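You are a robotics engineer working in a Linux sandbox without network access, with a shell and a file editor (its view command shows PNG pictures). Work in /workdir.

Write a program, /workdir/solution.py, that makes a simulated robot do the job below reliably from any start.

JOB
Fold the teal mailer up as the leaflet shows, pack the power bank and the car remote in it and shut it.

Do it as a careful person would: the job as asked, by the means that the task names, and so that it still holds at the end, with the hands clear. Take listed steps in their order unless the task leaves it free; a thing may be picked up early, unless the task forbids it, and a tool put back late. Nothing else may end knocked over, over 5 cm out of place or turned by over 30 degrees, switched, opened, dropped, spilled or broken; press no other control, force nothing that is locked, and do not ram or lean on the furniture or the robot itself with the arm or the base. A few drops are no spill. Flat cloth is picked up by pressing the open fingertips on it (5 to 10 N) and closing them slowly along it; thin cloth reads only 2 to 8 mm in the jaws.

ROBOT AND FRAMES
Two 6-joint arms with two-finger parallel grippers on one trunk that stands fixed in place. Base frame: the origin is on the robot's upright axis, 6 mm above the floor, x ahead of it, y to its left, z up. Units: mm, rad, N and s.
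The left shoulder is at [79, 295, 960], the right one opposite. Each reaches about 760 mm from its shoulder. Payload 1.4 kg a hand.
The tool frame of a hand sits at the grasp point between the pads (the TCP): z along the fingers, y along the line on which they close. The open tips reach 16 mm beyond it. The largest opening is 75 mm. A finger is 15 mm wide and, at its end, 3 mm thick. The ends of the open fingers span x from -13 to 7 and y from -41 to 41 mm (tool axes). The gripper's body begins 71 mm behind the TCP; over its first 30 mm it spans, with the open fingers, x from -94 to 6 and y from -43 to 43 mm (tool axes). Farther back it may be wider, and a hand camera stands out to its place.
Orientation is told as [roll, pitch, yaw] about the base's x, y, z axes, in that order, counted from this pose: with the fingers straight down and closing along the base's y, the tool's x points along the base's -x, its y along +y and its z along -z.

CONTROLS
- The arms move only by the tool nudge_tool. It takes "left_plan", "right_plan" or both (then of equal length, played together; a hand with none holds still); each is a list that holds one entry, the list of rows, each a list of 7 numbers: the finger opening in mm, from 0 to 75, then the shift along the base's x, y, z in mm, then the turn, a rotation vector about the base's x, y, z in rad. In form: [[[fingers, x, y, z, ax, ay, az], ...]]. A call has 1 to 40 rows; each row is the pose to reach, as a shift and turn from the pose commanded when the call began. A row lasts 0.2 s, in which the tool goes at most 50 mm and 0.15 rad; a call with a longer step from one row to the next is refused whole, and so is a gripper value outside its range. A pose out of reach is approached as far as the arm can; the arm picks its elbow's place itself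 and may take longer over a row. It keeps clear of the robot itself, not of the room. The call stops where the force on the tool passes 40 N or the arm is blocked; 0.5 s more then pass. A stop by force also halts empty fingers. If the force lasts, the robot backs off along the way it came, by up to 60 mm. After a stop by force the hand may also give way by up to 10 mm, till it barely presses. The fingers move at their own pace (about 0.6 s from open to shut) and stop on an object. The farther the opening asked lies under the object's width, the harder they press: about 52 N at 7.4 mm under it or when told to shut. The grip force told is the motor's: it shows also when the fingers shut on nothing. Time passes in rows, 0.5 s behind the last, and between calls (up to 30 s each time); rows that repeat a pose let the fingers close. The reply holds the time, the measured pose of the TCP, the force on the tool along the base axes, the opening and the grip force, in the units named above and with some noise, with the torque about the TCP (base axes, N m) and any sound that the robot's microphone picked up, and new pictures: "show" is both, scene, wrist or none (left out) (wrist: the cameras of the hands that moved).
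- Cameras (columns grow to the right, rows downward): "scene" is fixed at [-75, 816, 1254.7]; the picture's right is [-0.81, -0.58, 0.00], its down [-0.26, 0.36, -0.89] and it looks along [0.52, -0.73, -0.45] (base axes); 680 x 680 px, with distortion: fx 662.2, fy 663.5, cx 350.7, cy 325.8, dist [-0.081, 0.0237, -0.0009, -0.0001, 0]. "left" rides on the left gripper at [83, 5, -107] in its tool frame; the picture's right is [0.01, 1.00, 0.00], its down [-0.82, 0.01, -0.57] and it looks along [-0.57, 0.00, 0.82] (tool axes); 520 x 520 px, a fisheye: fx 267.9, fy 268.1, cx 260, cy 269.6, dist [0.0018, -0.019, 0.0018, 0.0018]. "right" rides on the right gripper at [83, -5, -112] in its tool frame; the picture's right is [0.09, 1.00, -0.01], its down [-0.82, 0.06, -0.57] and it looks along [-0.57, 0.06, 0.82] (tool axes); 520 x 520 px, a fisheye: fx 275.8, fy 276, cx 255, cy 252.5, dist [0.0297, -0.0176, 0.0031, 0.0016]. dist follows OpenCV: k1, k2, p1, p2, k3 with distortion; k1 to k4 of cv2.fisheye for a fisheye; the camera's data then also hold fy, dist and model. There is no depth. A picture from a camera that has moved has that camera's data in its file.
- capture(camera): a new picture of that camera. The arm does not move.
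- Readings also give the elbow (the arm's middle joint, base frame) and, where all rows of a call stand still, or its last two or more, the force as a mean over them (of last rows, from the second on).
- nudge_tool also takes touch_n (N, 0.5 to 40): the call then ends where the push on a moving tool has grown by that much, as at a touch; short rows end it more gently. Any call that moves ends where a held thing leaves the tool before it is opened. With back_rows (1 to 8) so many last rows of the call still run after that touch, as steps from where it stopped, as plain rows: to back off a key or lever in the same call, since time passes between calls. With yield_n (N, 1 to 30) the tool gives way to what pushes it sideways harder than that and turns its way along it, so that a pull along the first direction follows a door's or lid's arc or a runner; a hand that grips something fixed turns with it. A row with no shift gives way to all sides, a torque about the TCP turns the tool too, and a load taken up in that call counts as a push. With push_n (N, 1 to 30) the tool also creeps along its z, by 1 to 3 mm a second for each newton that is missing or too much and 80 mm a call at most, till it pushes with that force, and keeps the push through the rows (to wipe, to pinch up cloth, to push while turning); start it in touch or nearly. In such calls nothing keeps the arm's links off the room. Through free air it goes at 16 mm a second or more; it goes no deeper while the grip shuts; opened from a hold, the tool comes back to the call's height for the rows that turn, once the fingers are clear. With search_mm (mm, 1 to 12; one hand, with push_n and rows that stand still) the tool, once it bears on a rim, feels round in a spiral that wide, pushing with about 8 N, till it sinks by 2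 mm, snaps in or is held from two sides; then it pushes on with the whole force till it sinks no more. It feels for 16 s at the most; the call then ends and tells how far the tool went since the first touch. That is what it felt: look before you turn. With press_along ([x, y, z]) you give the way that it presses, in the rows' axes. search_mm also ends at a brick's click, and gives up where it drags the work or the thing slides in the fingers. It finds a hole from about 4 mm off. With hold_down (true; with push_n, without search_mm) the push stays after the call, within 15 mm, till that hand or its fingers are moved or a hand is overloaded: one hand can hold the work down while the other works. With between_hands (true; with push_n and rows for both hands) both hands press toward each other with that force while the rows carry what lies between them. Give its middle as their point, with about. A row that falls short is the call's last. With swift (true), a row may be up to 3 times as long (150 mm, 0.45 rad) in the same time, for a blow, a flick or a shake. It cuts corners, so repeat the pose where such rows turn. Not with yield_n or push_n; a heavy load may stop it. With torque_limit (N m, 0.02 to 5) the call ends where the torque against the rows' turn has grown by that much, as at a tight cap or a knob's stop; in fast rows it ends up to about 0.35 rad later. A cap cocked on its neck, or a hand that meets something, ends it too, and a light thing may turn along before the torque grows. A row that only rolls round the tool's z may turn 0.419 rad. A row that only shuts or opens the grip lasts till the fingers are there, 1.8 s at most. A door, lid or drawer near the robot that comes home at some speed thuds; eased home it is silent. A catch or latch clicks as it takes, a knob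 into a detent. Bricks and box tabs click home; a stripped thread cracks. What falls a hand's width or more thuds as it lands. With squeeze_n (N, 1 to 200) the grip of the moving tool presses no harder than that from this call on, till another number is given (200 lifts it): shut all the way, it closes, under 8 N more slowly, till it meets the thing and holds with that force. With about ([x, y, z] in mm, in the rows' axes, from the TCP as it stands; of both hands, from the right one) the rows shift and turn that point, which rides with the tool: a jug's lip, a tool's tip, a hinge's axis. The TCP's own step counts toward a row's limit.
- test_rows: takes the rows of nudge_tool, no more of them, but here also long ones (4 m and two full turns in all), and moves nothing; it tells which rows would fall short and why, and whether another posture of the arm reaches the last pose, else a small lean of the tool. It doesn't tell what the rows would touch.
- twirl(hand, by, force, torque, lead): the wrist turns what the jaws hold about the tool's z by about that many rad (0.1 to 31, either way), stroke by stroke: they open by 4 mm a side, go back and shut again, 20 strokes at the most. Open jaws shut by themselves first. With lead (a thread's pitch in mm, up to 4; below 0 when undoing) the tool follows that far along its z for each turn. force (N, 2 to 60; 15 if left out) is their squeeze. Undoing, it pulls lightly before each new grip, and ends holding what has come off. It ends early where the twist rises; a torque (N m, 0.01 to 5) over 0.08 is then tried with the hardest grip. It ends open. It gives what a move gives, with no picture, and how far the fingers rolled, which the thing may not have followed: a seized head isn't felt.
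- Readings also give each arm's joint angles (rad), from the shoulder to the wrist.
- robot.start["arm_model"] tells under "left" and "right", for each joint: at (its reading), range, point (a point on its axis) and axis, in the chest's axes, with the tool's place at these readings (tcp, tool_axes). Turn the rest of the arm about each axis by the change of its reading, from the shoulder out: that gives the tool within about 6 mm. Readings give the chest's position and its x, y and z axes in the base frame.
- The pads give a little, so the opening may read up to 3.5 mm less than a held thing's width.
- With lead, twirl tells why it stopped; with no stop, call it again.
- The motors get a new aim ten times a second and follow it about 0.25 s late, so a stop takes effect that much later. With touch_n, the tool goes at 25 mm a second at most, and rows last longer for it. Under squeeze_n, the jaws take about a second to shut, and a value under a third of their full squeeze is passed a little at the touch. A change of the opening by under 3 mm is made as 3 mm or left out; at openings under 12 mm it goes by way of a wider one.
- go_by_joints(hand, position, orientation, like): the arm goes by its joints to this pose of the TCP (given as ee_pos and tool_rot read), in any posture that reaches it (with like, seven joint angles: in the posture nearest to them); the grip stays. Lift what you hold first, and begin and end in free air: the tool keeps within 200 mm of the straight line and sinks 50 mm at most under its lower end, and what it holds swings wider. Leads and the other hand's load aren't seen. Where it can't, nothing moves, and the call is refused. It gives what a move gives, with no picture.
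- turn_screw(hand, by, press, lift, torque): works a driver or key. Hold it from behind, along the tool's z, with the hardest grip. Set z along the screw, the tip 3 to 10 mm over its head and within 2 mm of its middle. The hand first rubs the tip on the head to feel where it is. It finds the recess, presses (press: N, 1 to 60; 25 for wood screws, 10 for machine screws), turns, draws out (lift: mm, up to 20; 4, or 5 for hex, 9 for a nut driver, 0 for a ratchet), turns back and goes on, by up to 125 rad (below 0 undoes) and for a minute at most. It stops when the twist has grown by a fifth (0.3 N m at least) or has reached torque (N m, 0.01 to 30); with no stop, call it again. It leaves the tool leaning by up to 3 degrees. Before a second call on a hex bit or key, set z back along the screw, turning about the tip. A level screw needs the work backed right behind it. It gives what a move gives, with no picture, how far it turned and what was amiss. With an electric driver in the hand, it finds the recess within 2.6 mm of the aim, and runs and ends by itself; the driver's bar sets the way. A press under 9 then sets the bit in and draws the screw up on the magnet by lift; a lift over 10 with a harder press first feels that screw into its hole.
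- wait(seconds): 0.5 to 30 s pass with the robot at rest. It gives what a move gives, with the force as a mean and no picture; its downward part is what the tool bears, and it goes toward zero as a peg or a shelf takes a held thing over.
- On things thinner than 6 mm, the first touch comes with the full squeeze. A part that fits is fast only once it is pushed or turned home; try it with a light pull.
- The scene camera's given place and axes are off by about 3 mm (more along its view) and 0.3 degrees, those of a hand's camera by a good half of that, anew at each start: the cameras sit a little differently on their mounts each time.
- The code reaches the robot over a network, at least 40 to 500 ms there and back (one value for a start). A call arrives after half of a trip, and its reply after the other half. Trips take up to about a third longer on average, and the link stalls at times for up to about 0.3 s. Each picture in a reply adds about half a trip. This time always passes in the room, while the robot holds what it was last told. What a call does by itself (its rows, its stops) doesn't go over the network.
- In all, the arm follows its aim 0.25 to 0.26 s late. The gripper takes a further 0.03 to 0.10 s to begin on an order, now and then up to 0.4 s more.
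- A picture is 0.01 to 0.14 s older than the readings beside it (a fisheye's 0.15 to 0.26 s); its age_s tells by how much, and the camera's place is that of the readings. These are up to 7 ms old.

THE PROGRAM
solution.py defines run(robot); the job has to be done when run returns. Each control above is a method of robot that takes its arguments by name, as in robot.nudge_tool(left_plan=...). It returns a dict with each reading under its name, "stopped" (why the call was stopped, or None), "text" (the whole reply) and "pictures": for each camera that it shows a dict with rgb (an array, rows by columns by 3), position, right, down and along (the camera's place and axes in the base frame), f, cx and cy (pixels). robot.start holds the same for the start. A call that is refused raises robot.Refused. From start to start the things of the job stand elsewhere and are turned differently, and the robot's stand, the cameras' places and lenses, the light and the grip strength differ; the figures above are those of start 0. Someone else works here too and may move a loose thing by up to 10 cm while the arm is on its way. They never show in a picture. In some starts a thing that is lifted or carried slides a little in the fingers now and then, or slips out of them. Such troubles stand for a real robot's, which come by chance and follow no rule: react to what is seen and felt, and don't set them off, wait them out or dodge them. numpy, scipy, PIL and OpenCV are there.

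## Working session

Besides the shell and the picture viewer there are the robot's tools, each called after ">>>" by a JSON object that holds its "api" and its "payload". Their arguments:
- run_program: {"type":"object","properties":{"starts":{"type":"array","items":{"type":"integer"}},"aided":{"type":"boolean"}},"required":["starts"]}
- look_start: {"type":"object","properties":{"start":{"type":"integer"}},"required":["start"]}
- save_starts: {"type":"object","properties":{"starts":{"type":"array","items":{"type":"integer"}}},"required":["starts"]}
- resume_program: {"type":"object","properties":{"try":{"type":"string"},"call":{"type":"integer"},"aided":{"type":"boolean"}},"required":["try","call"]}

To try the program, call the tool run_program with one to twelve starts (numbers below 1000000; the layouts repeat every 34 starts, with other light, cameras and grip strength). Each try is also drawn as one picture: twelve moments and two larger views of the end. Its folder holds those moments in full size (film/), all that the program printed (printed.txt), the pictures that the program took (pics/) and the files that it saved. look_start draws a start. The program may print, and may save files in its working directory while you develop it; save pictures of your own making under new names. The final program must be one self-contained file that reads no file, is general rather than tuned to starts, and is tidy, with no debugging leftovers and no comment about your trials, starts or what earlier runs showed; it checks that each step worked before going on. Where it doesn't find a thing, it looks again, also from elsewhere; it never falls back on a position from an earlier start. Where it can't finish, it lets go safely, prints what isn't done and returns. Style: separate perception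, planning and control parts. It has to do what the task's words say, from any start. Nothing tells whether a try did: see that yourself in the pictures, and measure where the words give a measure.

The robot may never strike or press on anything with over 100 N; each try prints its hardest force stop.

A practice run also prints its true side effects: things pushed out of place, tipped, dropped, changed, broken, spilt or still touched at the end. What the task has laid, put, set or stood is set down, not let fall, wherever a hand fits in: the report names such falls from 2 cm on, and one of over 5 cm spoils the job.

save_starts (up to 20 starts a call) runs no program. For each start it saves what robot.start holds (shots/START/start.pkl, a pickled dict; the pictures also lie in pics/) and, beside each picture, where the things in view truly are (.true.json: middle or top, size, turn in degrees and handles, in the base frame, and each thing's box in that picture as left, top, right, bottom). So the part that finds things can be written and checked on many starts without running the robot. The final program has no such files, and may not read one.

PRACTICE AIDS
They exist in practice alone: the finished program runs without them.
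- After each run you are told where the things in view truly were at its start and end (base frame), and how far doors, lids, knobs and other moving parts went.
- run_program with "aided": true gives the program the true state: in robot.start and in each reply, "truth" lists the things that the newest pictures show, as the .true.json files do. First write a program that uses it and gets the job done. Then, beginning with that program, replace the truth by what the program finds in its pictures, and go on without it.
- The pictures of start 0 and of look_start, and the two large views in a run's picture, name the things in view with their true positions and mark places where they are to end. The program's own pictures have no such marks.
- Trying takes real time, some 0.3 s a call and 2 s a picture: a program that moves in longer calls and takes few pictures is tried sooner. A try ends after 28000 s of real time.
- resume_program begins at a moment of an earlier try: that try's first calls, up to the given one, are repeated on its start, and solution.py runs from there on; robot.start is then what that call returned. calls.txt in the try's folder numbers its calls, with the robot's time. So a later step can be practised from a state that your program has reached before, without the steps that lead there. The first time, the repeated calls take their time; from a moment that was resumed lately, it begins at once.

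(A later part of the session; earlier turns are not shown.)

```bash
cd /workdir && cat src/g_job.py
```

```text
# ================================================================ the job

def attempts(done, count, failure):
    """Count the tries at a step until its check passes."""
    for number in range(count):
        if done():
            return
        yield number
    if not done():
        raise Trouble(failure)


def both(part, value):
    return {side + ' ' + part: value for side in (LEFT, RIGHT)}


class Job:
    def __init__(self, robot):
        self.rig = Rig(robot)
        self.eyes = Eyes(self.rig)
        self.side = self.crosswise = self.facing = None
        self.packed, self.covered = set(), 0

    def frame(self, side=1):
        return Frame(self.eyes.mailer.place, side)

    def angle(self, crease):
        return self.eyes.mailer.angles[crease]

    # ------------------------------------------------------------ looking

    def look_from(self, plans):
        self.rig.run(plans, speed=40, turn=0.14, dwell=4)
        return [self.eyes.view(hand) for hand in plans]

    def rest(self, *hands):
        self.rig.run({hand: [rest_way(hand, self.eyes.surface)] for hand in hands})

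    def retreat(self):
        """Let go of whatever is held, and take the hands out of the way."""
        rig = self.rig
        for hand in HANDS:
            tool = rig.true_pose(hand)
            opening = min(75, rig.opening(hand) + 20) if rig.opening(hand) > 1 else None
            away = shifted(tool @ pose(place=[0, 0, -70]), UP * 30)
            for ways in ([Way(tool, opening)] * 4, [Way(away)], [rest_way(hand, self.eyes.surface)]):
                with contextlib.suppress(Halted):
                    rig.move(hand, *ways, speed=20, squeeze_n=200)

    def tour(self, hand, ways):
        """The views from those of the ways that the hand gets to."""
        for way in ways:
            try:
                yield from self.look_from({hand: [way]})
            except Halted:
                self.rest(hand)

    def examine(self, plans, worked=None):
        """Take hands to where they see the mailer and find it; failing that, from higher up."""
        for higher in (40, 40, None):
            if self.eyes.follow_mailer(self.look_from(plans), worked or {}):
                return
            if higher is None:
                raise NotSeen('the mailer is not to be made out')
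            plans = {hand: [Way(shifted(ways[-1].pose, [0, OUTWARD[hand] * 30, higher]))] for hand, ways in plans.items()}

    def find_blank(self):
        """Find the flat blank with both hands at once, which ties their calibrations together."""
        rig, eyes = self.rig, self.eyes
        for plans in ({hand: [blank_watch_way(rig, hand, eyes.mailer.place)] for hand in HANDS},
                      {hand: survey_ways(hand, eyes.surface)[3:4] for hand in HANDS}):
            if any([eyes.sight_blank(view) for view in self.look_from(plans)]):
                return
        raise NotSeen('the flat mailer is not to be seen')

    def survey(self):
        eyes, views = self.eyes, []
        self.rest(*HANDS)
        for hand in HANDS:
            eyes.touched = True
            for plan in (lambda: survey_ways(hand, eyes.surface), lambda: calibration_ways(self.rig, hand, eyes.mailer.place)):
                for view in self.tour(hand, plan()):
                    eyes.sight_blank(view)
                    views.append(view)
                if eyes.mailer is None:
                    raise NotSeen('the flat mailer is not to be seen')
            self.rest(hand)
        self.find_blank()
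        eyes.map_table(views)
        self.side, self.crosswise, self.facing = work_places(eyes.table, eyes.mailer.place)

    # ------------------------------------------------------------ handling the items

    def hand_for(self, name):
        others = [item.place[1, 3] for other, item in self.eyes.items.items() if other != name]
        return LEFT if self.eyes.items[name].place[1, 3] > np.clip(sum(others), -100, 100) else RIGHT

    def look_around_for(self, name):
        views = []
        self.rest(*HANDS)
        for hand in HANDS:
            views += self.tour(hand, survey_ways(hand, self.eyes.surface)[:4])
            self.rest(hand)
        if not self.eyes.sight_item(views, name, sure=False):
            raise NotSeen('the %s is not to be seen' % name)

    def look_again_for(self, name):
        hand, items = self.hand_for(name), self.eyes.items
        if not self.eyes.sight_item(self.look_from({hand: [item_watch_way(self.rig, hand, items[name])]}), name, sure=False):
            del items[name]

    def reach_for(self, name):
        """Bring a hand to just above an item, looking again on the way.

        Gives the hand, the grasp, and whether the item can be packed in that grasp.
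        """
        rig, eyes, height = self.rig, self.eyes, 100
        for _ in range(10):
            if name not in eyes.items:
                self.look_around_for(name)
            item, hand = eyes.items[name], self.hand_for(name)
            best = choose_grasp(rig, hand, item, True)
            grasp = best or choose_grasp(rig, hand, item, False)
            if grasp is None:
                break
            way = hover_way(item, grasp, height)
            if not eyes.sight_item(self.look_from({hand: [way]}), name, sure=True):
                self.look_again_for(name)
                height = 100
                continue
            off = np.linalg.norm(eyes.items[name].place[:3, 3] - item.place[:3, 3])
            if off < 4 and height < 100:
                eyes.items[name] = aligned(eyes.items[name], item)
                return hand, grasp, best is not None
            height = 35 if off < 20 else 100
        raise Trouble('the %s is not to be reached' % name)

    def holds(self, hand, item):
        return self.rig.jaws[hand] < 5 and -6 < self.rig.opening(hand) - item.size[1] < 4

    def check_hold(self, hand, item):
        if not self.holds(hand, item):
            raise Dropped('the %s is not in the fingers' % item.name)

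    def pick_up(self, hand, item, grasp):
        self.rig.move(hand, grasp_way(item, grasp), speed=10, dwell=1, squeeze_n=200)
        self.rig.move(hand, grasp_way(item, grasp, 0, 0), dwell=3, carrying=True)
        self.check_hold(hand, item)
        self.rig.move(hand, grasp_way(item, grasp, 18), speed=10, carrying=True)
        self.check_hold(hand, item)

    def set_aside(self, hand, item, grasp, busy):
        parked = parking_place(self.rig, hand, self.eyes.table, item, grasp, busy)
        self.rig.move(hand, grasp_way(parked, grasp, 18), speed=20, turn=0.1, carrying=True)
        self.rig.move(hand, grasp_way(parked, grasp, -1), speed=6, dwell=2, carrying=True)
        self.check_hold(hand, item)
        self.rig.move(hand, grasp_way(parked, grasp, 0, wide_opening(item)), dwell=2)
        self.eyes.items[item.name] = parked
        if not self.eyes.sight_item(self.look_from({hand: [hover_way(parked, grasp, 100)]}), item.name, sure=False):
            del self.eyes.items[item.name]

    def handle(self, name, done, busy, pack):
        """Take an item and pack it or set it aside, anew whenever it is missed or lost."""
        rig = self.rig
        for _ in attempts(done, 7, 'the %s could not be moved' % name):
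            hand, grasp, packable = self.reach_for(name)
            item = self.eyes.items[name]
            try:
                self.pick_up(hand, item, grasp)
                if pack and packable:
                    self.put_in(hand, item, grasp)
                else:
                    self.set_aside(hand, item, grasp, busy)
            except (Dropped, Halted):
                if self.holds(hand, item):
                    rig.rise([hand], self.eyes.surface + 100 - rig.true_pose(hand)[2, 3])
                    rig.move(hand, grasp_way(item, grasp, 75), speed=20, turn=0.1)
                    rig.move(hand, grasp_way(item, grasp), speed=8, dwell=2)
                rig.move(hand, Way(rig.true_pose(hand), item.size[1] + 10), dwell=3)
                rig.rise([hand], 100)
            self.rest(hand)
            if pack and packable:
                self.look_into_box(item)

    def clear_space(self):
        items, busy = self.eyes.items, swept(self.eyes.mailer.place, self.crosswise, self.facing)
        for name in USUAL_SIZES:
            self.rest(*HANDS)
            if name in items:
                self.look_again_for(name)
            self.handle(name, lambda: name in items and np.linalg.norm(busy - items[name].place[:3, 3], axis=1).min() > 100,
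                        busy, pack=False)
        self.rest(*HANDS)

    def put_in(self, hand, item, grasp):
        rig, frame = self.rig, self.frame(-OUTWARD[hand])
        sizes = {**USUAL_SIZES, **{name: item.size for name, item in self.eyes.items.items()}}
        beside, down, out = packing_ways(frame, item, grasp, (sizes[BANK][0] + sizes[REMOTE][1] + 2) / 2)
        rig.move(hand, *beside, speed=20, turn=0.1, carrying=True)
        rig.move(hand, *down, speed=8, dwell=2, carrying=True)
        self.check_hold(hand, item)
        rig.move(hand, down[-1]._replace(opening=item.size[1] + 6), dwell=3)
        rig.move(hand, *out, speed=15)

    def look_into_box(self, item):
        """Count an item as packed if the box's floor is covered by that much more than before."""
        self.examine_box()
        self.rig.move(LEFT, aside_way(self.frame(-1)))
        covered = covered_area(*self.look_from({RIGHT: [floor_watch_way(self.frame())]}), self.eyes.mailer)
        if covered - self.covered > 0.4 * item.size[0] * item.size[1]:
            self.packed.add(item.name)
            self.covered = covered
        self.rig.move(RIGHT, aside_way(self.frame()))
        self.rest(*HANDS)

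    def pack(self):
        self.rest(*HANDS)
        for name in (REMOTE, BANK):
            self.handle(name, lambda: name in self.packed, swept(self.facing, self.facing), pack=True)

    # ------------------------------------------------------------ folding

    def lay_crosswise(self):
        rig, eyes = self.rig, self.eyes
        for stroke in range(14):
            self.find_blank()
            shift, turn = slide_between(eyes.mailer.place, self.crosswise)
            if max(np.linalg.norm(shift) / 2.5, abs(turn)) < max(5, stroke):
                return
            down, drag = drag_stroke(rig, eyes.table, eyes.mailer.place, self.crosswise)
            rig.run(down)
            rig.run(drag, speed=8)
            rig.rise(HANDS, 30)
            eyes.touched = True
        raise Trouble('the flat mailer could not be slid into reach')

    def lift_flap(self, hand, flap):
        """Crease a flap until it stands far enough off the table for fingers to get under it."""
        rig, span = self.rig, flap.edge - flap.crease + 17
        for attempt in attempts(lambda: self.angle(flap.name) > 13, 8, 'the %s flap could not be lifted' % flap.name):
            roll = (-2.8, -2.8, -3.8, -2)[attempt % 4]
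            self.examine({hand: [scoop_way(self.frame(self.side), flap, roll, span, span, z, press=0) for z in (70, 30)]})
            way = partial(scoop_way, self.frame(self.side), flap)
            rig.move(hand, way(roll, span, height=4, press=0), way(roll, span, press=0), way(roll, span), speed=5)
            rig.move(hand, way(roll, span - 6, span - 9), dwell=3)
            rig.move(hand, way(roll, span - 11, 40, ahead=3), dwell=2, squeeze_n=10)
            held = rig.opening(hand)
            rig.move(hand, *[way(angle, held, ahead=3) for angle in np.linspace(roll, 35, 6)[1:]], turn=0.13)
            rig.move(hand, Way(shifted(rig.true_pose(hand), UP * 5), 75), dwell=2, squeeze_n=200)
            self.examine({hand: [way(angle, held, height=z, press=0) for angle, z in ((35, 50), (0, 80))]}, {flap.name: (0, 10, 40)})

    def raise_walls(self):
        if self.angle('back') < 70:
            self.fold_front()
            self.fold_back()
            self.release_front()

    def fold_front(self):
        """Fold the front wall right over; the frame's right hand stays on it and so pins the mailer to the table."""
        rig, frame = self.rig, self.frame(self.side)
        for attempt in attempts(lambda: self.angle('front') > 135, 3, 'the front wall could not be folded'):
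            if attempt:
                self.release_front()
            self.rest(frame.left)
            self.lift_flap(frame.right, FRONT_FLAP)
            frame = self.frame(self.side)
            sweep, pin = partial(sweep_way, frame, -1), partial(pin_way, frame, (0, 12), -35)
            rig.run({frame.left: [pin(60), pin(12)], frame.right: [sweep(45, 25, 110), sweep(11, 48, 76)]})
            rig.move(frame.left, pin(), pin(press=22), speed=6)
            rig.move(frame.right, sweep(5, 48, 66), *[sweep(angle, 48) for angle in (7, 20, 40, 60, 80)], sweep(100, 45),
                     sweep(120, 40), sweep(140, 35), sweep(155, 30), sweep(168, 30),
                     pin_way(frame, (-22, -20), 42, 10, 12), pin_way(frame, (-22, -33), 55, 8, 20), speed=8)
            rig.rise([frame.left], 70)
            self.examine({frame.left: crosswise_watch_ways(frame)[frame.left]},
                         {'front': (0, 160, 175), **both('front ear', (-90, -70, 0))})

    def release_front(self):
        frame = self.frame(self.side)
        sweep = partial(sweep_way, frame, -1)
        self.rig.move(frame.right, sweep(150, 50, 30, 3), sweep(120, 45, 38), sweep(80, 45), sweep(55, 45, 60),
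                      sweep(55, 45, 110), speed=10)
        self.examine(crosswise_watch_ways(frame), {'front': (0, 95, 120), **both('front ear', (-60, -42, 10))})

    def fold_back(self):
        rig, hand = self.rig, self.frame(self.side).left
        for attempt in attempts(lambda: self.angle('back') > 82, 3, 'the back wall does not stand'):
            if self.angle('back') < 10:
                self.lift_flap(hand, TUCK_FLAP)
            frame = self.frame(self.side)
            sweep = partial(sweep_way, frame, 1)
            rig.move(hand, sweep(20, 20, 255), sweep(4, 48, 230))
            rig.move(hand, sweep(1.6, 48, 220), sweep(1.7, 48, 200), speed=8)
            rig.move(hand, *[sweep(*row) for row in (
                (10, 48, 196), (25, 48, 188), (45, 45, 182), (65, 45, 170), (85, 45, 150), (100, 45, 140), (115, 45, 135),
                (135, 45, 130))], speed=15)
            rig.move(hand, *[sweep(*row) for row in (
                (138, 45, 90), (140, 40, 48, 3), (150, 30, 48, 6), (156, 22, 48, 10),
                (160, 15, 48, 15 + 3 * attempt))], speed=8, dwell=30)
            rig.move(hand, *[sweep(*row) for row in (
                (140, 40, 48, 2), (120, 45), (100, 48), (80, 48), (60, 48), (30, 48, 130))], speed=15)
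            self.examine({hand: crosswise_watch_ways(frame)[hand]},
                         {'back': (0, 90, 115), 'lid': (-25, -2, 10), **both('back ear', (-60, -25, 10))})

    def hold_front(self, frame, lean=45):
        """The frame's left hand takes the front wall."""
        rig, hand, way = self.rig, frame.left, partial(hold_way, frame, self.angle('front'), lean=lean)
        rig.move(hand, way(100, 40), way(45), squeeze_n=200)
        rig.move(hand, way(), speed=15, dwell=1)
        rig.move(hand, way(opening=0), dwell=3)
        self.check_front(frame)

    def check_front(self, frame):
        if not 0.9 < self.rig.opening(frame.left) < 8:
            raise Dropped('the front wall is not in the fingers')

    def let_go(self, frame, lean=45):
        self.rig.move(frame.left, Way(self.rig.true_pose(frame.left), 30), dwell=2)
        self.rig.move(frame.left, hold_way(frame, back=90, lean=lean))
        self.examine_box()

    def turn_to_face(self):
        rig, frame = self.rig, self.frame(self.side)
        lean = np.interp(frame.place[0, 3], (365, 490), (17, 32))
        self.rest(frame.right)
        rig.move(frame.left, *[frame.way(point, leaning(170, lean)) for point in (
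            [-60, 170, 200], [-70, 100, 245], [-80, -40, 245])])
        self.hold_front(frame, lean)
        step = difference(self.facing, frame.place)
        frames = [Frame(displaced(frame.place, step * np.repeat([part ** 2, part], 3)), self.side) for part in np.linspace(0, 1, 8)]
        rig.move(frame.left, *[hold_way(each, 86, 3, lean=lean) for each in frames], hold_way(frames[-1], 86, lean=lean), turn=0.08)
        self.check_front(frame)
        self.eyes.mailer = self.eyes.mailer._replace(place=self.facing)
        self.let_go(frames[-1], lean)

    def holding(self, side, *steps):
        """Do steps on one side of the box while the other hand holds the front wall upright."""
        frame = self.frame(side)
        self.rig.move(frame.right, aside_way(frame))
        self.hold_front(frame)
        self.rig.move(frame.left, hold_way(frame, press=6))
        for step in steps:
            step(side)
        self.let_go(self.frame(side))

    def fold_ears(self, side):
        hand = self.frame(side).right
        for s, ear in ((1, hand + ' back ear'), (-1, hand + ' front ear')):
            for _ in attempts(lambda: self.angle(ear) > 60, 3, 'the %s does not stay in' % ear):
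                frame = self.frame(side)
                behind, fold, away = ear_ways(frame, s)
                self.rig.move(hand, *behind)
                self.rig.move(hand, *fold, speed=12, dwell=5)
                self.rig.move(hand, *away)
                self.examine({hand: [box_watch_way(frame)]}, {'back': (55, 82, 100), ear: (-50, 83, 110)})

    def raise_side(self, side):
        rig, hand = self.rig, self.frame(side).right
        for _ in attempts(lambda: self.angle(hand + ' outer') > 30, 3, 'the %s side wall could not be raised' % hand):
            frame = self.frame(side)
            under = partial(under_side_way, frame)
            rig.run({frame.left: [hold_way(tipped(frame, 6, 4))], hand: [under(20, 157), under(4.4, 142)]})
            rig.move(hand, under(6, 104), speed=15)
            rig.run({frame.left: [hold_way(frame, press=6)], hand: [under(15, 100)]})
            rig.move(hand, under(35, 95, 1), under(55, 92, 1.5), under(75, 90, 2), under(90, 90, 2), under(97, 70, 3), speed=15)
            rig.move(hand, under(75, 90), under(55, 92), under(30, 95), under(22, 150), under(45, 190))
            self.examine({hand: [box_watch_way(frame)]}, {'back': (55, 82, 100), hand + ' outer': (0, 48, 70)})

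    def right_back(self, side):
        for _ in range(2):
            if self.angle('back') < 87:
                frame = self.frame(side)
                self.rig.move(frame.right, *[poke_way(frame, point, -14) for point in (
                    [230, 0, 150], [220, 122, 90], [170, 122, 75], [92, 122, 80])])
                self.rig.move(frame.right, poke_way(frame, [92, 54, 80], -8), speed=12)
                self.rig.move(frame.right, *[poke_way(frame, point, -8) for point in (
                    [92, 85, 80], [220, 85, 80], [230, 0, 150])])
                self.examine({frame.right: [box_watch_way(frame)]}, {'back': (55, 88, 100)})

    def latch(self, frame, clicks):
        """Pinch the inner wall home, let its tabs sink in while one finger holds it there, and press until they click."""
        rig, hand, at = self.rig, frame.right, partial(side_way, frame)
        for outward in (6, 8, 10, 12):
            rig.move(hand, at(79, 28, 0, 10, jaws=0), dwell=4)
            rig.run({hand: [at(80, 26, -3, 10, [outward, 0, -4], jaws=0)],
                     frame.left: [hold_way(frame, press=6, pull=outward)]}, dwell=2)
            rig.move(hand, at(81, 26, -3, 13, [outward, 0, -4]), dwell=3)
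            rig.move(hand, at(81, 16, -3, 13, [outward, 0, -6]), speed=2, dwell=2)
            rig.move(hand, at(80, 18, -2, 10, [outward, 0, -4], jaws=0), dwell=3)
            for z, press in ((16, 4), (13, 6), (10, 8), (8, 10), (6, 12)):
                if rig.clicks < clicks and rig.push(hand) < 28:
                    rig.run({hand: [at(79, z, 0, 10, DOWN * press, jaws=0)], frame.left: [hold_way(frame, press=6)]},
                            speed=3, dwell=2)
            if rig.clicks >= clicks:
                return
            rig.move(hand, at(80, 20, -2, 13, [outward / 2, 0, 0]), dwell=2)
            rig.move(hand, at(79, 28, 0, 13), speed=4)

    def roll_side(self, side):
        rig, hand, clicks = self.rig, self.frame(side).right, self.rig.clicks
        for _ in attempts(lambda: rig.clicks > clicks, 1, 'the %s side wall does not latch' % hand):
            self.right_back(side)
            frame = self.frame(side)
            under, at = partial(under_side_way, frame), partial(side_way, frame)
            rig.move(hand, under(45, 190), under(22, 150), under(28, 95))
            rig.move(hand, under(55, 92, 1), under(75, 90, 1.5), under(90, 90, 2), speed=15)
            for way in rolling_ways(frame):
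                rig.move(hand, way, speed=6, dwell=1)
            self.latch(frame, clicks + 2)
            rig.move(hand, at(75, 20, 0, 20), dwell=3)
            rig.move(hand, at(72, 75, 0, 26, y=-30))
            if rig.clicks > clicks:
                self.eyes.lock({hand + ' ' + part: angle for part, angle in LATCHED.items()})
            self.examine({hand: [box_watch_way(frame)]})

    # ------------------------------------------------------------ shutting

    def examine_box(self, worked=None):
        self.examine({self.frame(side).right: [box_watch_way(self.frame(side))] for side in (1, -1)}, worked)

    def fold_wing(self, side, end, dwell):
        frame = self.frame(side)
        behind, fold, away = wing_ways(frame, end)
        self.rig.move(frame.right, *behind)
        self.rig.move(frame.right, *fold, speed=12, dwell=dwell)
        self.rig.move(frame.right, *away)

    def fold_flaps(self):
        rig = self.rig
        self.examine_box()
        frame = self.frame()
        rig.move(LEFT, lid_grip_way(frame, 130, 50), lid_grip_way(frame, 70), squeeze_n=200)
        rig.move(LEFT, lid_grip_way(frame), speed=15)
        rig.move(LEFT, lid_grip_way(frame, opening=0, press=3), dwell=3)
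        rig.move(RIGHT, tuck_way(frame, -10, x=170), tuck_way(frame, -10))
        rig.move(RIGHT, *[tuck_way(frame, angle, 4) for angle in (15, 40, 65, 90, 115, 135)], speed=12, dwell=1)
        rig.move(RIGHT, *[tuck_way(frame, angle) for angle in (110, 80, 45)], tuck_way(frame, 45, x=170))
        self.fold_wing(1, 155, 2)
        fork = partial(fork_way, self.frame(-1))
        rig.move(RIGHT, fork(-120, 35), fork(-90, 35))
        rig.move(RIGHT, fork(-45, 35), fork(-45, 20), speed=12)
        rig.move(RIGHT, fork(-45, 8, 0), dwell=5)
        rig.move(LEFT, lid_grip_way(frame, opening=30), dwell=2)
        rig.move(LEFT, lid_grip_way(frame, 110))
        self.fold_wing(-1, 168, 30)
        rig.move(RIGHT, fork(-45, 35), dwell=2)
        rig.move(RIGHT, fork(-90, 35), fork(-150, 35))
        self.examine_box({'tuck': (20, 70, 110), **both('wing', (30, 92, 120))})
        for side in (1, -1):
            frame = self.frame(side)
            if self.angle(frame.right + ' wing') > 95:
                rig.move(frame.right, *[spread_way(frame, *point) for point in ((140, -30), (48, -20), (48, 10))])
                rig.move(frame.right, spread_way(frame, 70, 10), speed=6, dwell=1)
                rig.move(frame.right, *[spread_way(frame, *point) for point in ((55, 10), (55, -20), (140, -40))])
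                self.examine_box()

    def shut(self):
        rig, frame = self.rig, self.frame()
        wedge = partial(wedge_way, frame)
        rig.move(RIGHT, aside_way(frame))
        rig.move(LEFT, wedge(0, 65, 0, 50, -170, 25, 0), wedge(0, 65, 0, 50, 0, 20, 0), wedge(-2, 68, 0, 50, lag=0))
        rig.move(LEFT, wedge(0, 85, 4, 48), wedge(2, 105, 6, 42), wedge(5, 124, 8), speed=8, dwell=1)
        rig.move(LEFT, *[wedge(lid, 124) for lid in (15, 28, 42, 55, 68)], speed=6)
        rig.move(LEFT, shut_way(frame, 70, 3, 35, 45), shut_way(frame, 74, 3), speed=8)
        rig.move(LEFT, *[shut_way(frame, *row) for row in ((80, 6), (88, 7), (90, 12), (90, 22))], speed=4, dwell=5)
        rig.move(LEFT, *[shut_way(frame, lid) for lid in (90, 85, 75, 60)], speed=6)
        self.rig.move(LEFT, box_watch_way(self.frame(-1)))
        self.examine({self.frame(side).right: [lid_watch_way(self.frame(side))] for side in (1, -1)},
                     {'lid': (30, 90, 93), 'tuck': (60, 90, 110)})

    def steps(self):
        return [('look', self.survey), ('clear', self.clear_space), ('crosswise', self.lay_crosswise),
                ('walls', self.raise_walls), ('turn', self.turn_to_face),
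                ('ears', lambda: self.holding(self.side, self.fold_ears)),
                ('side1', lambda: self.holding(-self.side, self.fold_ears, self.raise_side, self.roll_side)),
                ('side2', lambda: self.holding(self.side, self.raise_side, self.roll_side)),
                ('pack', self.pack), ('flaps', self.fold_flaps), ('shut', self.shut), ('end', self.retreat)]
```

```bash
cd /workdir && cat src/c_control.py src/e_eyes.py
```

```text
# ================================================================ control

class Arm:
    """Kinematics of one arm, with the errors that separate its true pose from the one it reads."""

    JOINTS = [0, 1, 3, 4, 5, 6]
    STIFFNESS = np.array([400, 400, 400, 14, 14, 10]) * 1e3

    def __init__(self, model, chest):
        self.zero = np.array(model['at'])[self.JOINTS]
        self.limits = np.array(model['range'])[self.JOINTS]
        self.points = np.array(model['point'])[self.JOINTS] + chest
        axes = np.array(model['axis'])[self.JOINTS]
        self.axes = axes / np.linalg.norm(axes, axis=1, keepdims=True)
        u, _, v = np.linalg.svd(np.array(model['tool_axes']).T)
        self.tool = pose(u @ v, np.array(model['tcp']) + chest)
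        self.errors = np.zeros(17)

    @staticmethod
    def deviation(joints, errors):
        """True minus read joint angles: six offsets, the sag of four joints under their load, and the wrist's play."""
        upper, fore, hand = np.cumsum(joints[1:4])
        levers = np.sin([upper, fore - 0.24, hand]) * [1, 0.8, 0.3 * np.sin(joints[4])]
        sag = errors[6:9] * np.cumsum(levers[::-1])[::-1] * [0.5, 1, 3] + [0, 0, errors[9] * np.tanh(levers[2] / 0.04)]
        return errors[:6] + [0, *sag, errors[10] * np.cos(hand) * np.cos(joints[4]), 0]

    def mounting(self, errors):
        """The transform from the arm's nominal place to its true one."""
        shoulder = pose(place=self.points[0])
        return displaced(shoulder, errors[11:17]) @ inverse(shoulder)

    def forward(self, joints):
        """The tool's pose, and each joint's point and axis."""
        link, points, axes = np.eye(4), [], []
        for point, axis, angle in zip(self.points, self.axes, joints - self.zero):
            points.append(apply(link, point))
            axes.append(link[:3, :3] @ axis)
            turn = rotation(axis * angle)
            link = link @ pose(turn, point - turn @ point)
        return link @ self.tool, np.array(points), np.array(axes)

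    def linearised(self, joints):
        """The tool's pose and its Jacobian."""
        tool, points, axes = self.forward(joints)
        return tool, np.vstack([np.cross(axes, tool[:3, 3] - points).T, axes.T])

    def solve(self, goal, joints):
        """Joint angles for a pose, or None."""
        weight = np.array([1, 1, 1, 200, 200, 200.0])
        for _ in range(30):
            tool, jacobian = self.linearised(joints)
            error, jacobian = difference(goal, tool) * weight, jacobian * weight[:, None]
            if np.linalg.norm(error) < 0.03:
                return joints
            step = np.linalg.solve(jacobian.T @ jacobian + 10 * np.eye(6), jacobian.T @ error)
            joints = np.clip(joints + step * min(1, 0.4 / np.abs(step).max()), *(self.limits + [-0.15, 0.15]).T)
        return None

    def true_pose(self, joints, errors):
        return self.mounting(errors) @ self.forward(joints + self.deviation(joints, errors))[0]

    def posture(self, way, joints, margin):
        """The joint angles to order so that the tool truly stands as the way says and exerts its force, or None."""
        true = self.solve(inverse(self.mounting(self.errors)) @ way.pose, joints)
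        if true is None:
            return None
        joints = true - self.deviation(true - self.deviation(true, self.errors), self.errors)
        if way.force is not None:
            joints = joints + self.linearised(true)[1].T @ way.force / self.STIFFNESS
        within = (joints > self.limits[:, 0] + margin) & (joints < self.limits[:, 1] - margin)
        return joints if within.all() else None

    def command(self, way, joints):
        """The pose to order and its joint angles; at the edge of the arm's reach the hand leans about its tip."""
        pivot = pose(place=apply(way.pose, tip()))
        across = rz(bearing(pivot[:3, 3] - self.points[0])) @ [0, -1, 0]
        for lean in (0, 2, -2, 4, -4, 7, -7, 10, -10, 14, -14, 19, -19, 25, -25):
            leant = pivot @ pose(rotation(across * np.radians(lean))) @ inverse(pivot) @ way.pose
            found = self.posture(way._replace(pose=leant), joints, 0.02)
            if found is not None:
                return self.forward(found)[0], found
        raise Halted('%s is out of reach' % way.pose[:3, 3].round())


class Rig:
    """Moves the hands along ways given as true poses in the base frame."""

    MOST_ROWS = 40

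    def __init__(self, robot):
        self.robot, self.reply = robot, robot.start
        chest = np.array([0, 0, round(robot.start['chest position'][2])])
        self.arms = {hand: Arm(robot.start['arm_model'][hand], chest) for hand in HANDS}
        self.ordered = {hand: self.read_pose(hand) for hand in HANDS}
        self.jaws = {hand: min(75.0, self.opening(hand)) for hand in HANDS}
        self.clicks = 0

    def read_pose(self, hand):
        roll, pitch, yaw = np.degrees(self.reply[hand + '_tool_rot'])
        return pose(rz(yaw) @ ry(pitch) @ rx(roll) @ leaning(180), self.reply[hand + '_ee_pos'])

    def joints(self, hand):
        """The joint angles, refined by the tool's pose, which reads more steadily."""
        rough = np.array(self.reply[hand + '_joint angles'])[Arm.JOINTS]
        exact = self.arms[hand].solve(self.read_pose(hand), rough)
        return rough if exact is None else exact

    def true_pose(self, hand):
        return self.arms[hand].true_pose(self.joints(hand), self.arms[hand].errors)

    def opening(self, hand):
        return max(0.0, self.reply[hand + '_opening'])

    def push(self, hand):
        return np.linalg.norm(self.reply[hand + '_force'])

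    def picture(self, hand):
        self.reply = {**self.reply, **self.robot.capture(camera=hand)}
        return self.reply['pictures'][hand]

    def reaches(self, hand, ways, margin=0.06):
        joints = np.array([0, 0.8, 1.3, 0.8, 1.57, 0])
        for way in ways:
            joints = self.arms[hand].posture(way, joints, margin)
            if joints is None or meets_trunk(apply(way.pose, HAND)):
                return False
        return True

    def azimuth(self, hand, point):
        """The bearing from a point to a hand's shoulder."""
        return bearing(self.arms[hand].points[0] - point)

    def rows(self, plans, speed, turn):
        """Poses and openings, row by row; the hands pass their n-th ways together."""
        rows = {hand: [(self.ordered[hand], self.jaws[hand])] for hand in plans}
        joints = {hand: self.joints(hand) for hand in plans}
        for index in range(max(map(len, plans.values()))):
            legs, count = {}, 1
            for hand, ways in plans.items():
                way, (start, opening) = ways[min(index, len(ways) - 1)], rows[hand][-1]
                goal, joints[hand] = self.arms[hand].command(way, joints[hand])
                step = difference(goal, start)
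                legs[hand] = start, step, opening, 0 if way.opening is None else way.opening - opening
                count = max(count, np.linalg.norm(step[:3]) / speed, np.linalg.norm(step[3:]) / turn)
            for part in np.linspace(0, 1, int(np.ceil(count)) + 1)[1:]:
                for hand, (start, step, opening, wider) in legs.items():
                    rows[hand].append((displaced(start, step * part), np.clip(opening + wider * part, 0, 75)))
        return {hand: rows[hand][1:] for hand in plans}

    def send(self, rows, options):
        """One call of the robot; gives what cut it short, or None."""
        orders = {hand + '_plan': [[[float(opening), *difference(goal, self.ordered[hand]).tolist()]
                                    for goal, opening in some]] for hand, some in rows.items()}
        try:
            self.reply = self.robot.nudge_tool(**orders, **options)
        except self.robot.Refused as refusal:
            raise Halted(str(refusal)) from None
        self.clicks += len(re.findall(r'\bclick\b', self.reply['text']))
        for hand, some in rows.items():
            self.ordered[hand], self.jaws[hand] = some[-1]
        trouble = self.reply['stopped'] or next(
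            (key + ' ' + str(told) for key, told in self.reply.items() if 'out of reach' in key), None)
        if trouble:
            self.ordered = {hand: self.read_pose(hand) for hand in HANDS}
        return trouble

    def run(self, plans, speed=30, turn=0.12, dwell=0, carrying=False, **options):
        """Follow a list of ways for each hand, at `speed` mm and `turn` rad a row, then stand for `dwell` rows.

        Card that slides off the fingers ends a call like a lost load; unless something is carried, the move goes on.
        """
        rows = {hand: some + some[-1:] * dwell for hand, some in self.rows(plans, speed, turn).items()}
        stops = 0
        while any(rows.values()):
            still = {hand: [(self.ordered[hand], self.jaws[hand])] * max(map(len, rows.values())) for hand in HANDS}
            trouble = self.send({hand: some[:self.MOST_ROWS] for hand, some in rows.items()}, options)
            options = {}
            if not trouble:
                rows = {hand: some[self.MOST_ROWS:] for hand, some in rows.items()}
                continue
            stops += 1
            slid = re.search(r'row (\d+).*left the tool', trouble)
            if not slid or carrying or stops > 6:
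                raise Halted(trouble)
            rows = {hand: self.rejoined(hand, some[int(slid[1]) - 1:] or some[-1:])
                    for hand, some in {**still, **rows}.items()}

    def rejoined(self, hand, rows):
        """The rows, led in from where the hand was stopped."""
        step = difference(rows[0][0], self.ordered[hand])
        return [(displaced(self.ordered[hand], step * part), rows[0][1]) for part in (1 / 3, 2 / 3)] + rows

    def move(self, hand, *ways, **options):
        self.run({hand: ways}, **options)

    def rise(self, hands, height):
        """Take the pressure off the hands where they stand, and lift them."""
        self.run({hand: [Way(shifted(self.true_pose(hand), UP * z)) for z in (1, 12, height)] for hand in hands}, speed=20)
class Eyes:
    """Takes pictures with the hands' cameras and keeps what they have shown."""

    FREE, ON_TABLE = (30, 30, 30, 0.1, 0.1, 0.1), (15, 15, 1, 0.004, 0.004, 0.1)
    WIDE, CLOSE = (24, 24, 16, 12, 8, 5, 3, 3, 2), (8, 6, 4, 3, 3, 2)
    USUAL_TABLE = 740.0

    def __init__(self, rig):
        self.rig = rig
        self.calibration = Calibration(rig.arms, self.USUAL_TABLE)
        self.mailer, self.table, self.items = None, None, {}
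        self.touched, self.locked = True, set()

    @property
    def surface(self):
        return self.calibration.height - CARD / 2

    def view(self, hand):
        rig = self.rig
        picture = rig.picture(hand)
        view = View(picture, hand, rig.joints(hand), rig.read_pose(hand))
        view.camera = self.calibration.camera(view)
        parts = [apply(rig.true_pose(each), part) for each in HANDS
                 for part in gripper_parts(rig.opening(each)) + (wrist_parts() if each != hand else [])]
        for each in HANDS:
            _, shoulder, elbow, wrist = rig.arms[each].forward(rig.joints(each))[1][:4]
            parts += [(corners(*[(-45, 45)] * 3) + np.array(link)[:, None]).reshape(-1, 3)
                      for link in ((shoulder, elbow), (elbow, wrist)) if each != hand]
        view.hide(parts, 6)
        return view

    def sight_blank(self, view):
        """Look for the flat blank and, if it is in view, improve the calibration by it."""
        calibration = self.calibration
        for anew in (False, True)[self.mailer is None:]:
            place = search_place([view], FLAT, calibration.height, range(0, 360, 4)) if anew else self.mailer.place
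            mailer, covariance, found, due = fit_mailer([view], Mailer(place, FLAT), self.FREE, {}, self.WIDE)
            if found > max(80, 0.7 * due):
                calibration.add(view, mailer.place, covariance, self.touched)
                self.mailer, self.touched = Mailer(calibration.place(), FLAT), False
                return True
        return False

    def follow_mailer(self, views, worked):
        """Find the mailer again; `worked` gives the least, the likely and the greatest angle of the creases worked on."""
        angles = {**self.mailer.angles, **{name: likely for name, (_, likely, _) in worked.items()}}
        loose = {name: 12 if name in worked else 6 if abs(angles[name]) > 8 else 1
                 for name in list(PANELS)[1:] if name not in self.locked}
        for anew in (False, True):
            place = search_place(views, angles, self.calibration.height, range(0, 360, 4)) if anew else self.mailer.place
            mailer = fit_mailer(views, Mailer(place, angles), self.ON_TABLE, loose, self.WIDE)[0]._replace(angles=angles)
            for name, limits in worked.items():
                mailer = search_crease(views, mailer, name, *limits)
            mailer, _, found, due = fit_mailer(views, mailer, self.ON_TABLE, loose, self.CLOSE)
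            if found > max(50, 0.6 * due):
                level = pose(rz(bearing(mailer.place[:, 0])), [*mailer.place[:2, 3], self.calibration.height])
                self.mailer = Mailer(level, mailer.angles)
                return True
        return False

    def lock(self, angles):
        """Take note of creases that can no longer move."""
        self.mailer = Mailer(self.mailer.place, {**self.mailer.angles, **angles})
        self.locked |= set(angles)

    def sight_item(self, views, name, sure):
        """Look for an item on the table; with `sure`, only a close fit counts."""
        views = [view.without(self.mailer) for view in views]
        expected = [self.items[name].place] if name in self.items else []
        for item, fit in search_item(views, name, self.surface + USUAL_SIZES[name][2] / 2, expected):
            if fit > (0.75 if sure else 0.55) and (self.table is None or self.table.room(item.place[:3, 3]) > 0):
                self.items[name] = item
                return True
        return False

    def map_table(self, views):
        """Find the items and the free table in pictures that were taken while the calibration went on."""
        for view in views:
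            view.camera = self.calibration.camera(view)
        ground = Ground([view.without(self.mailer) for view in views], self.surface)
        self.table = Table(ground, mailer_parts(self.mailer))
        for name in USUAL_SIZES:
            self.sight_item(views, name, sure=False)
        self.table = Table(ground, mailer_parts(self.mailer) + [
            apply(item.place, item_hull(item) * item.size) for item in self.items.values()])
```

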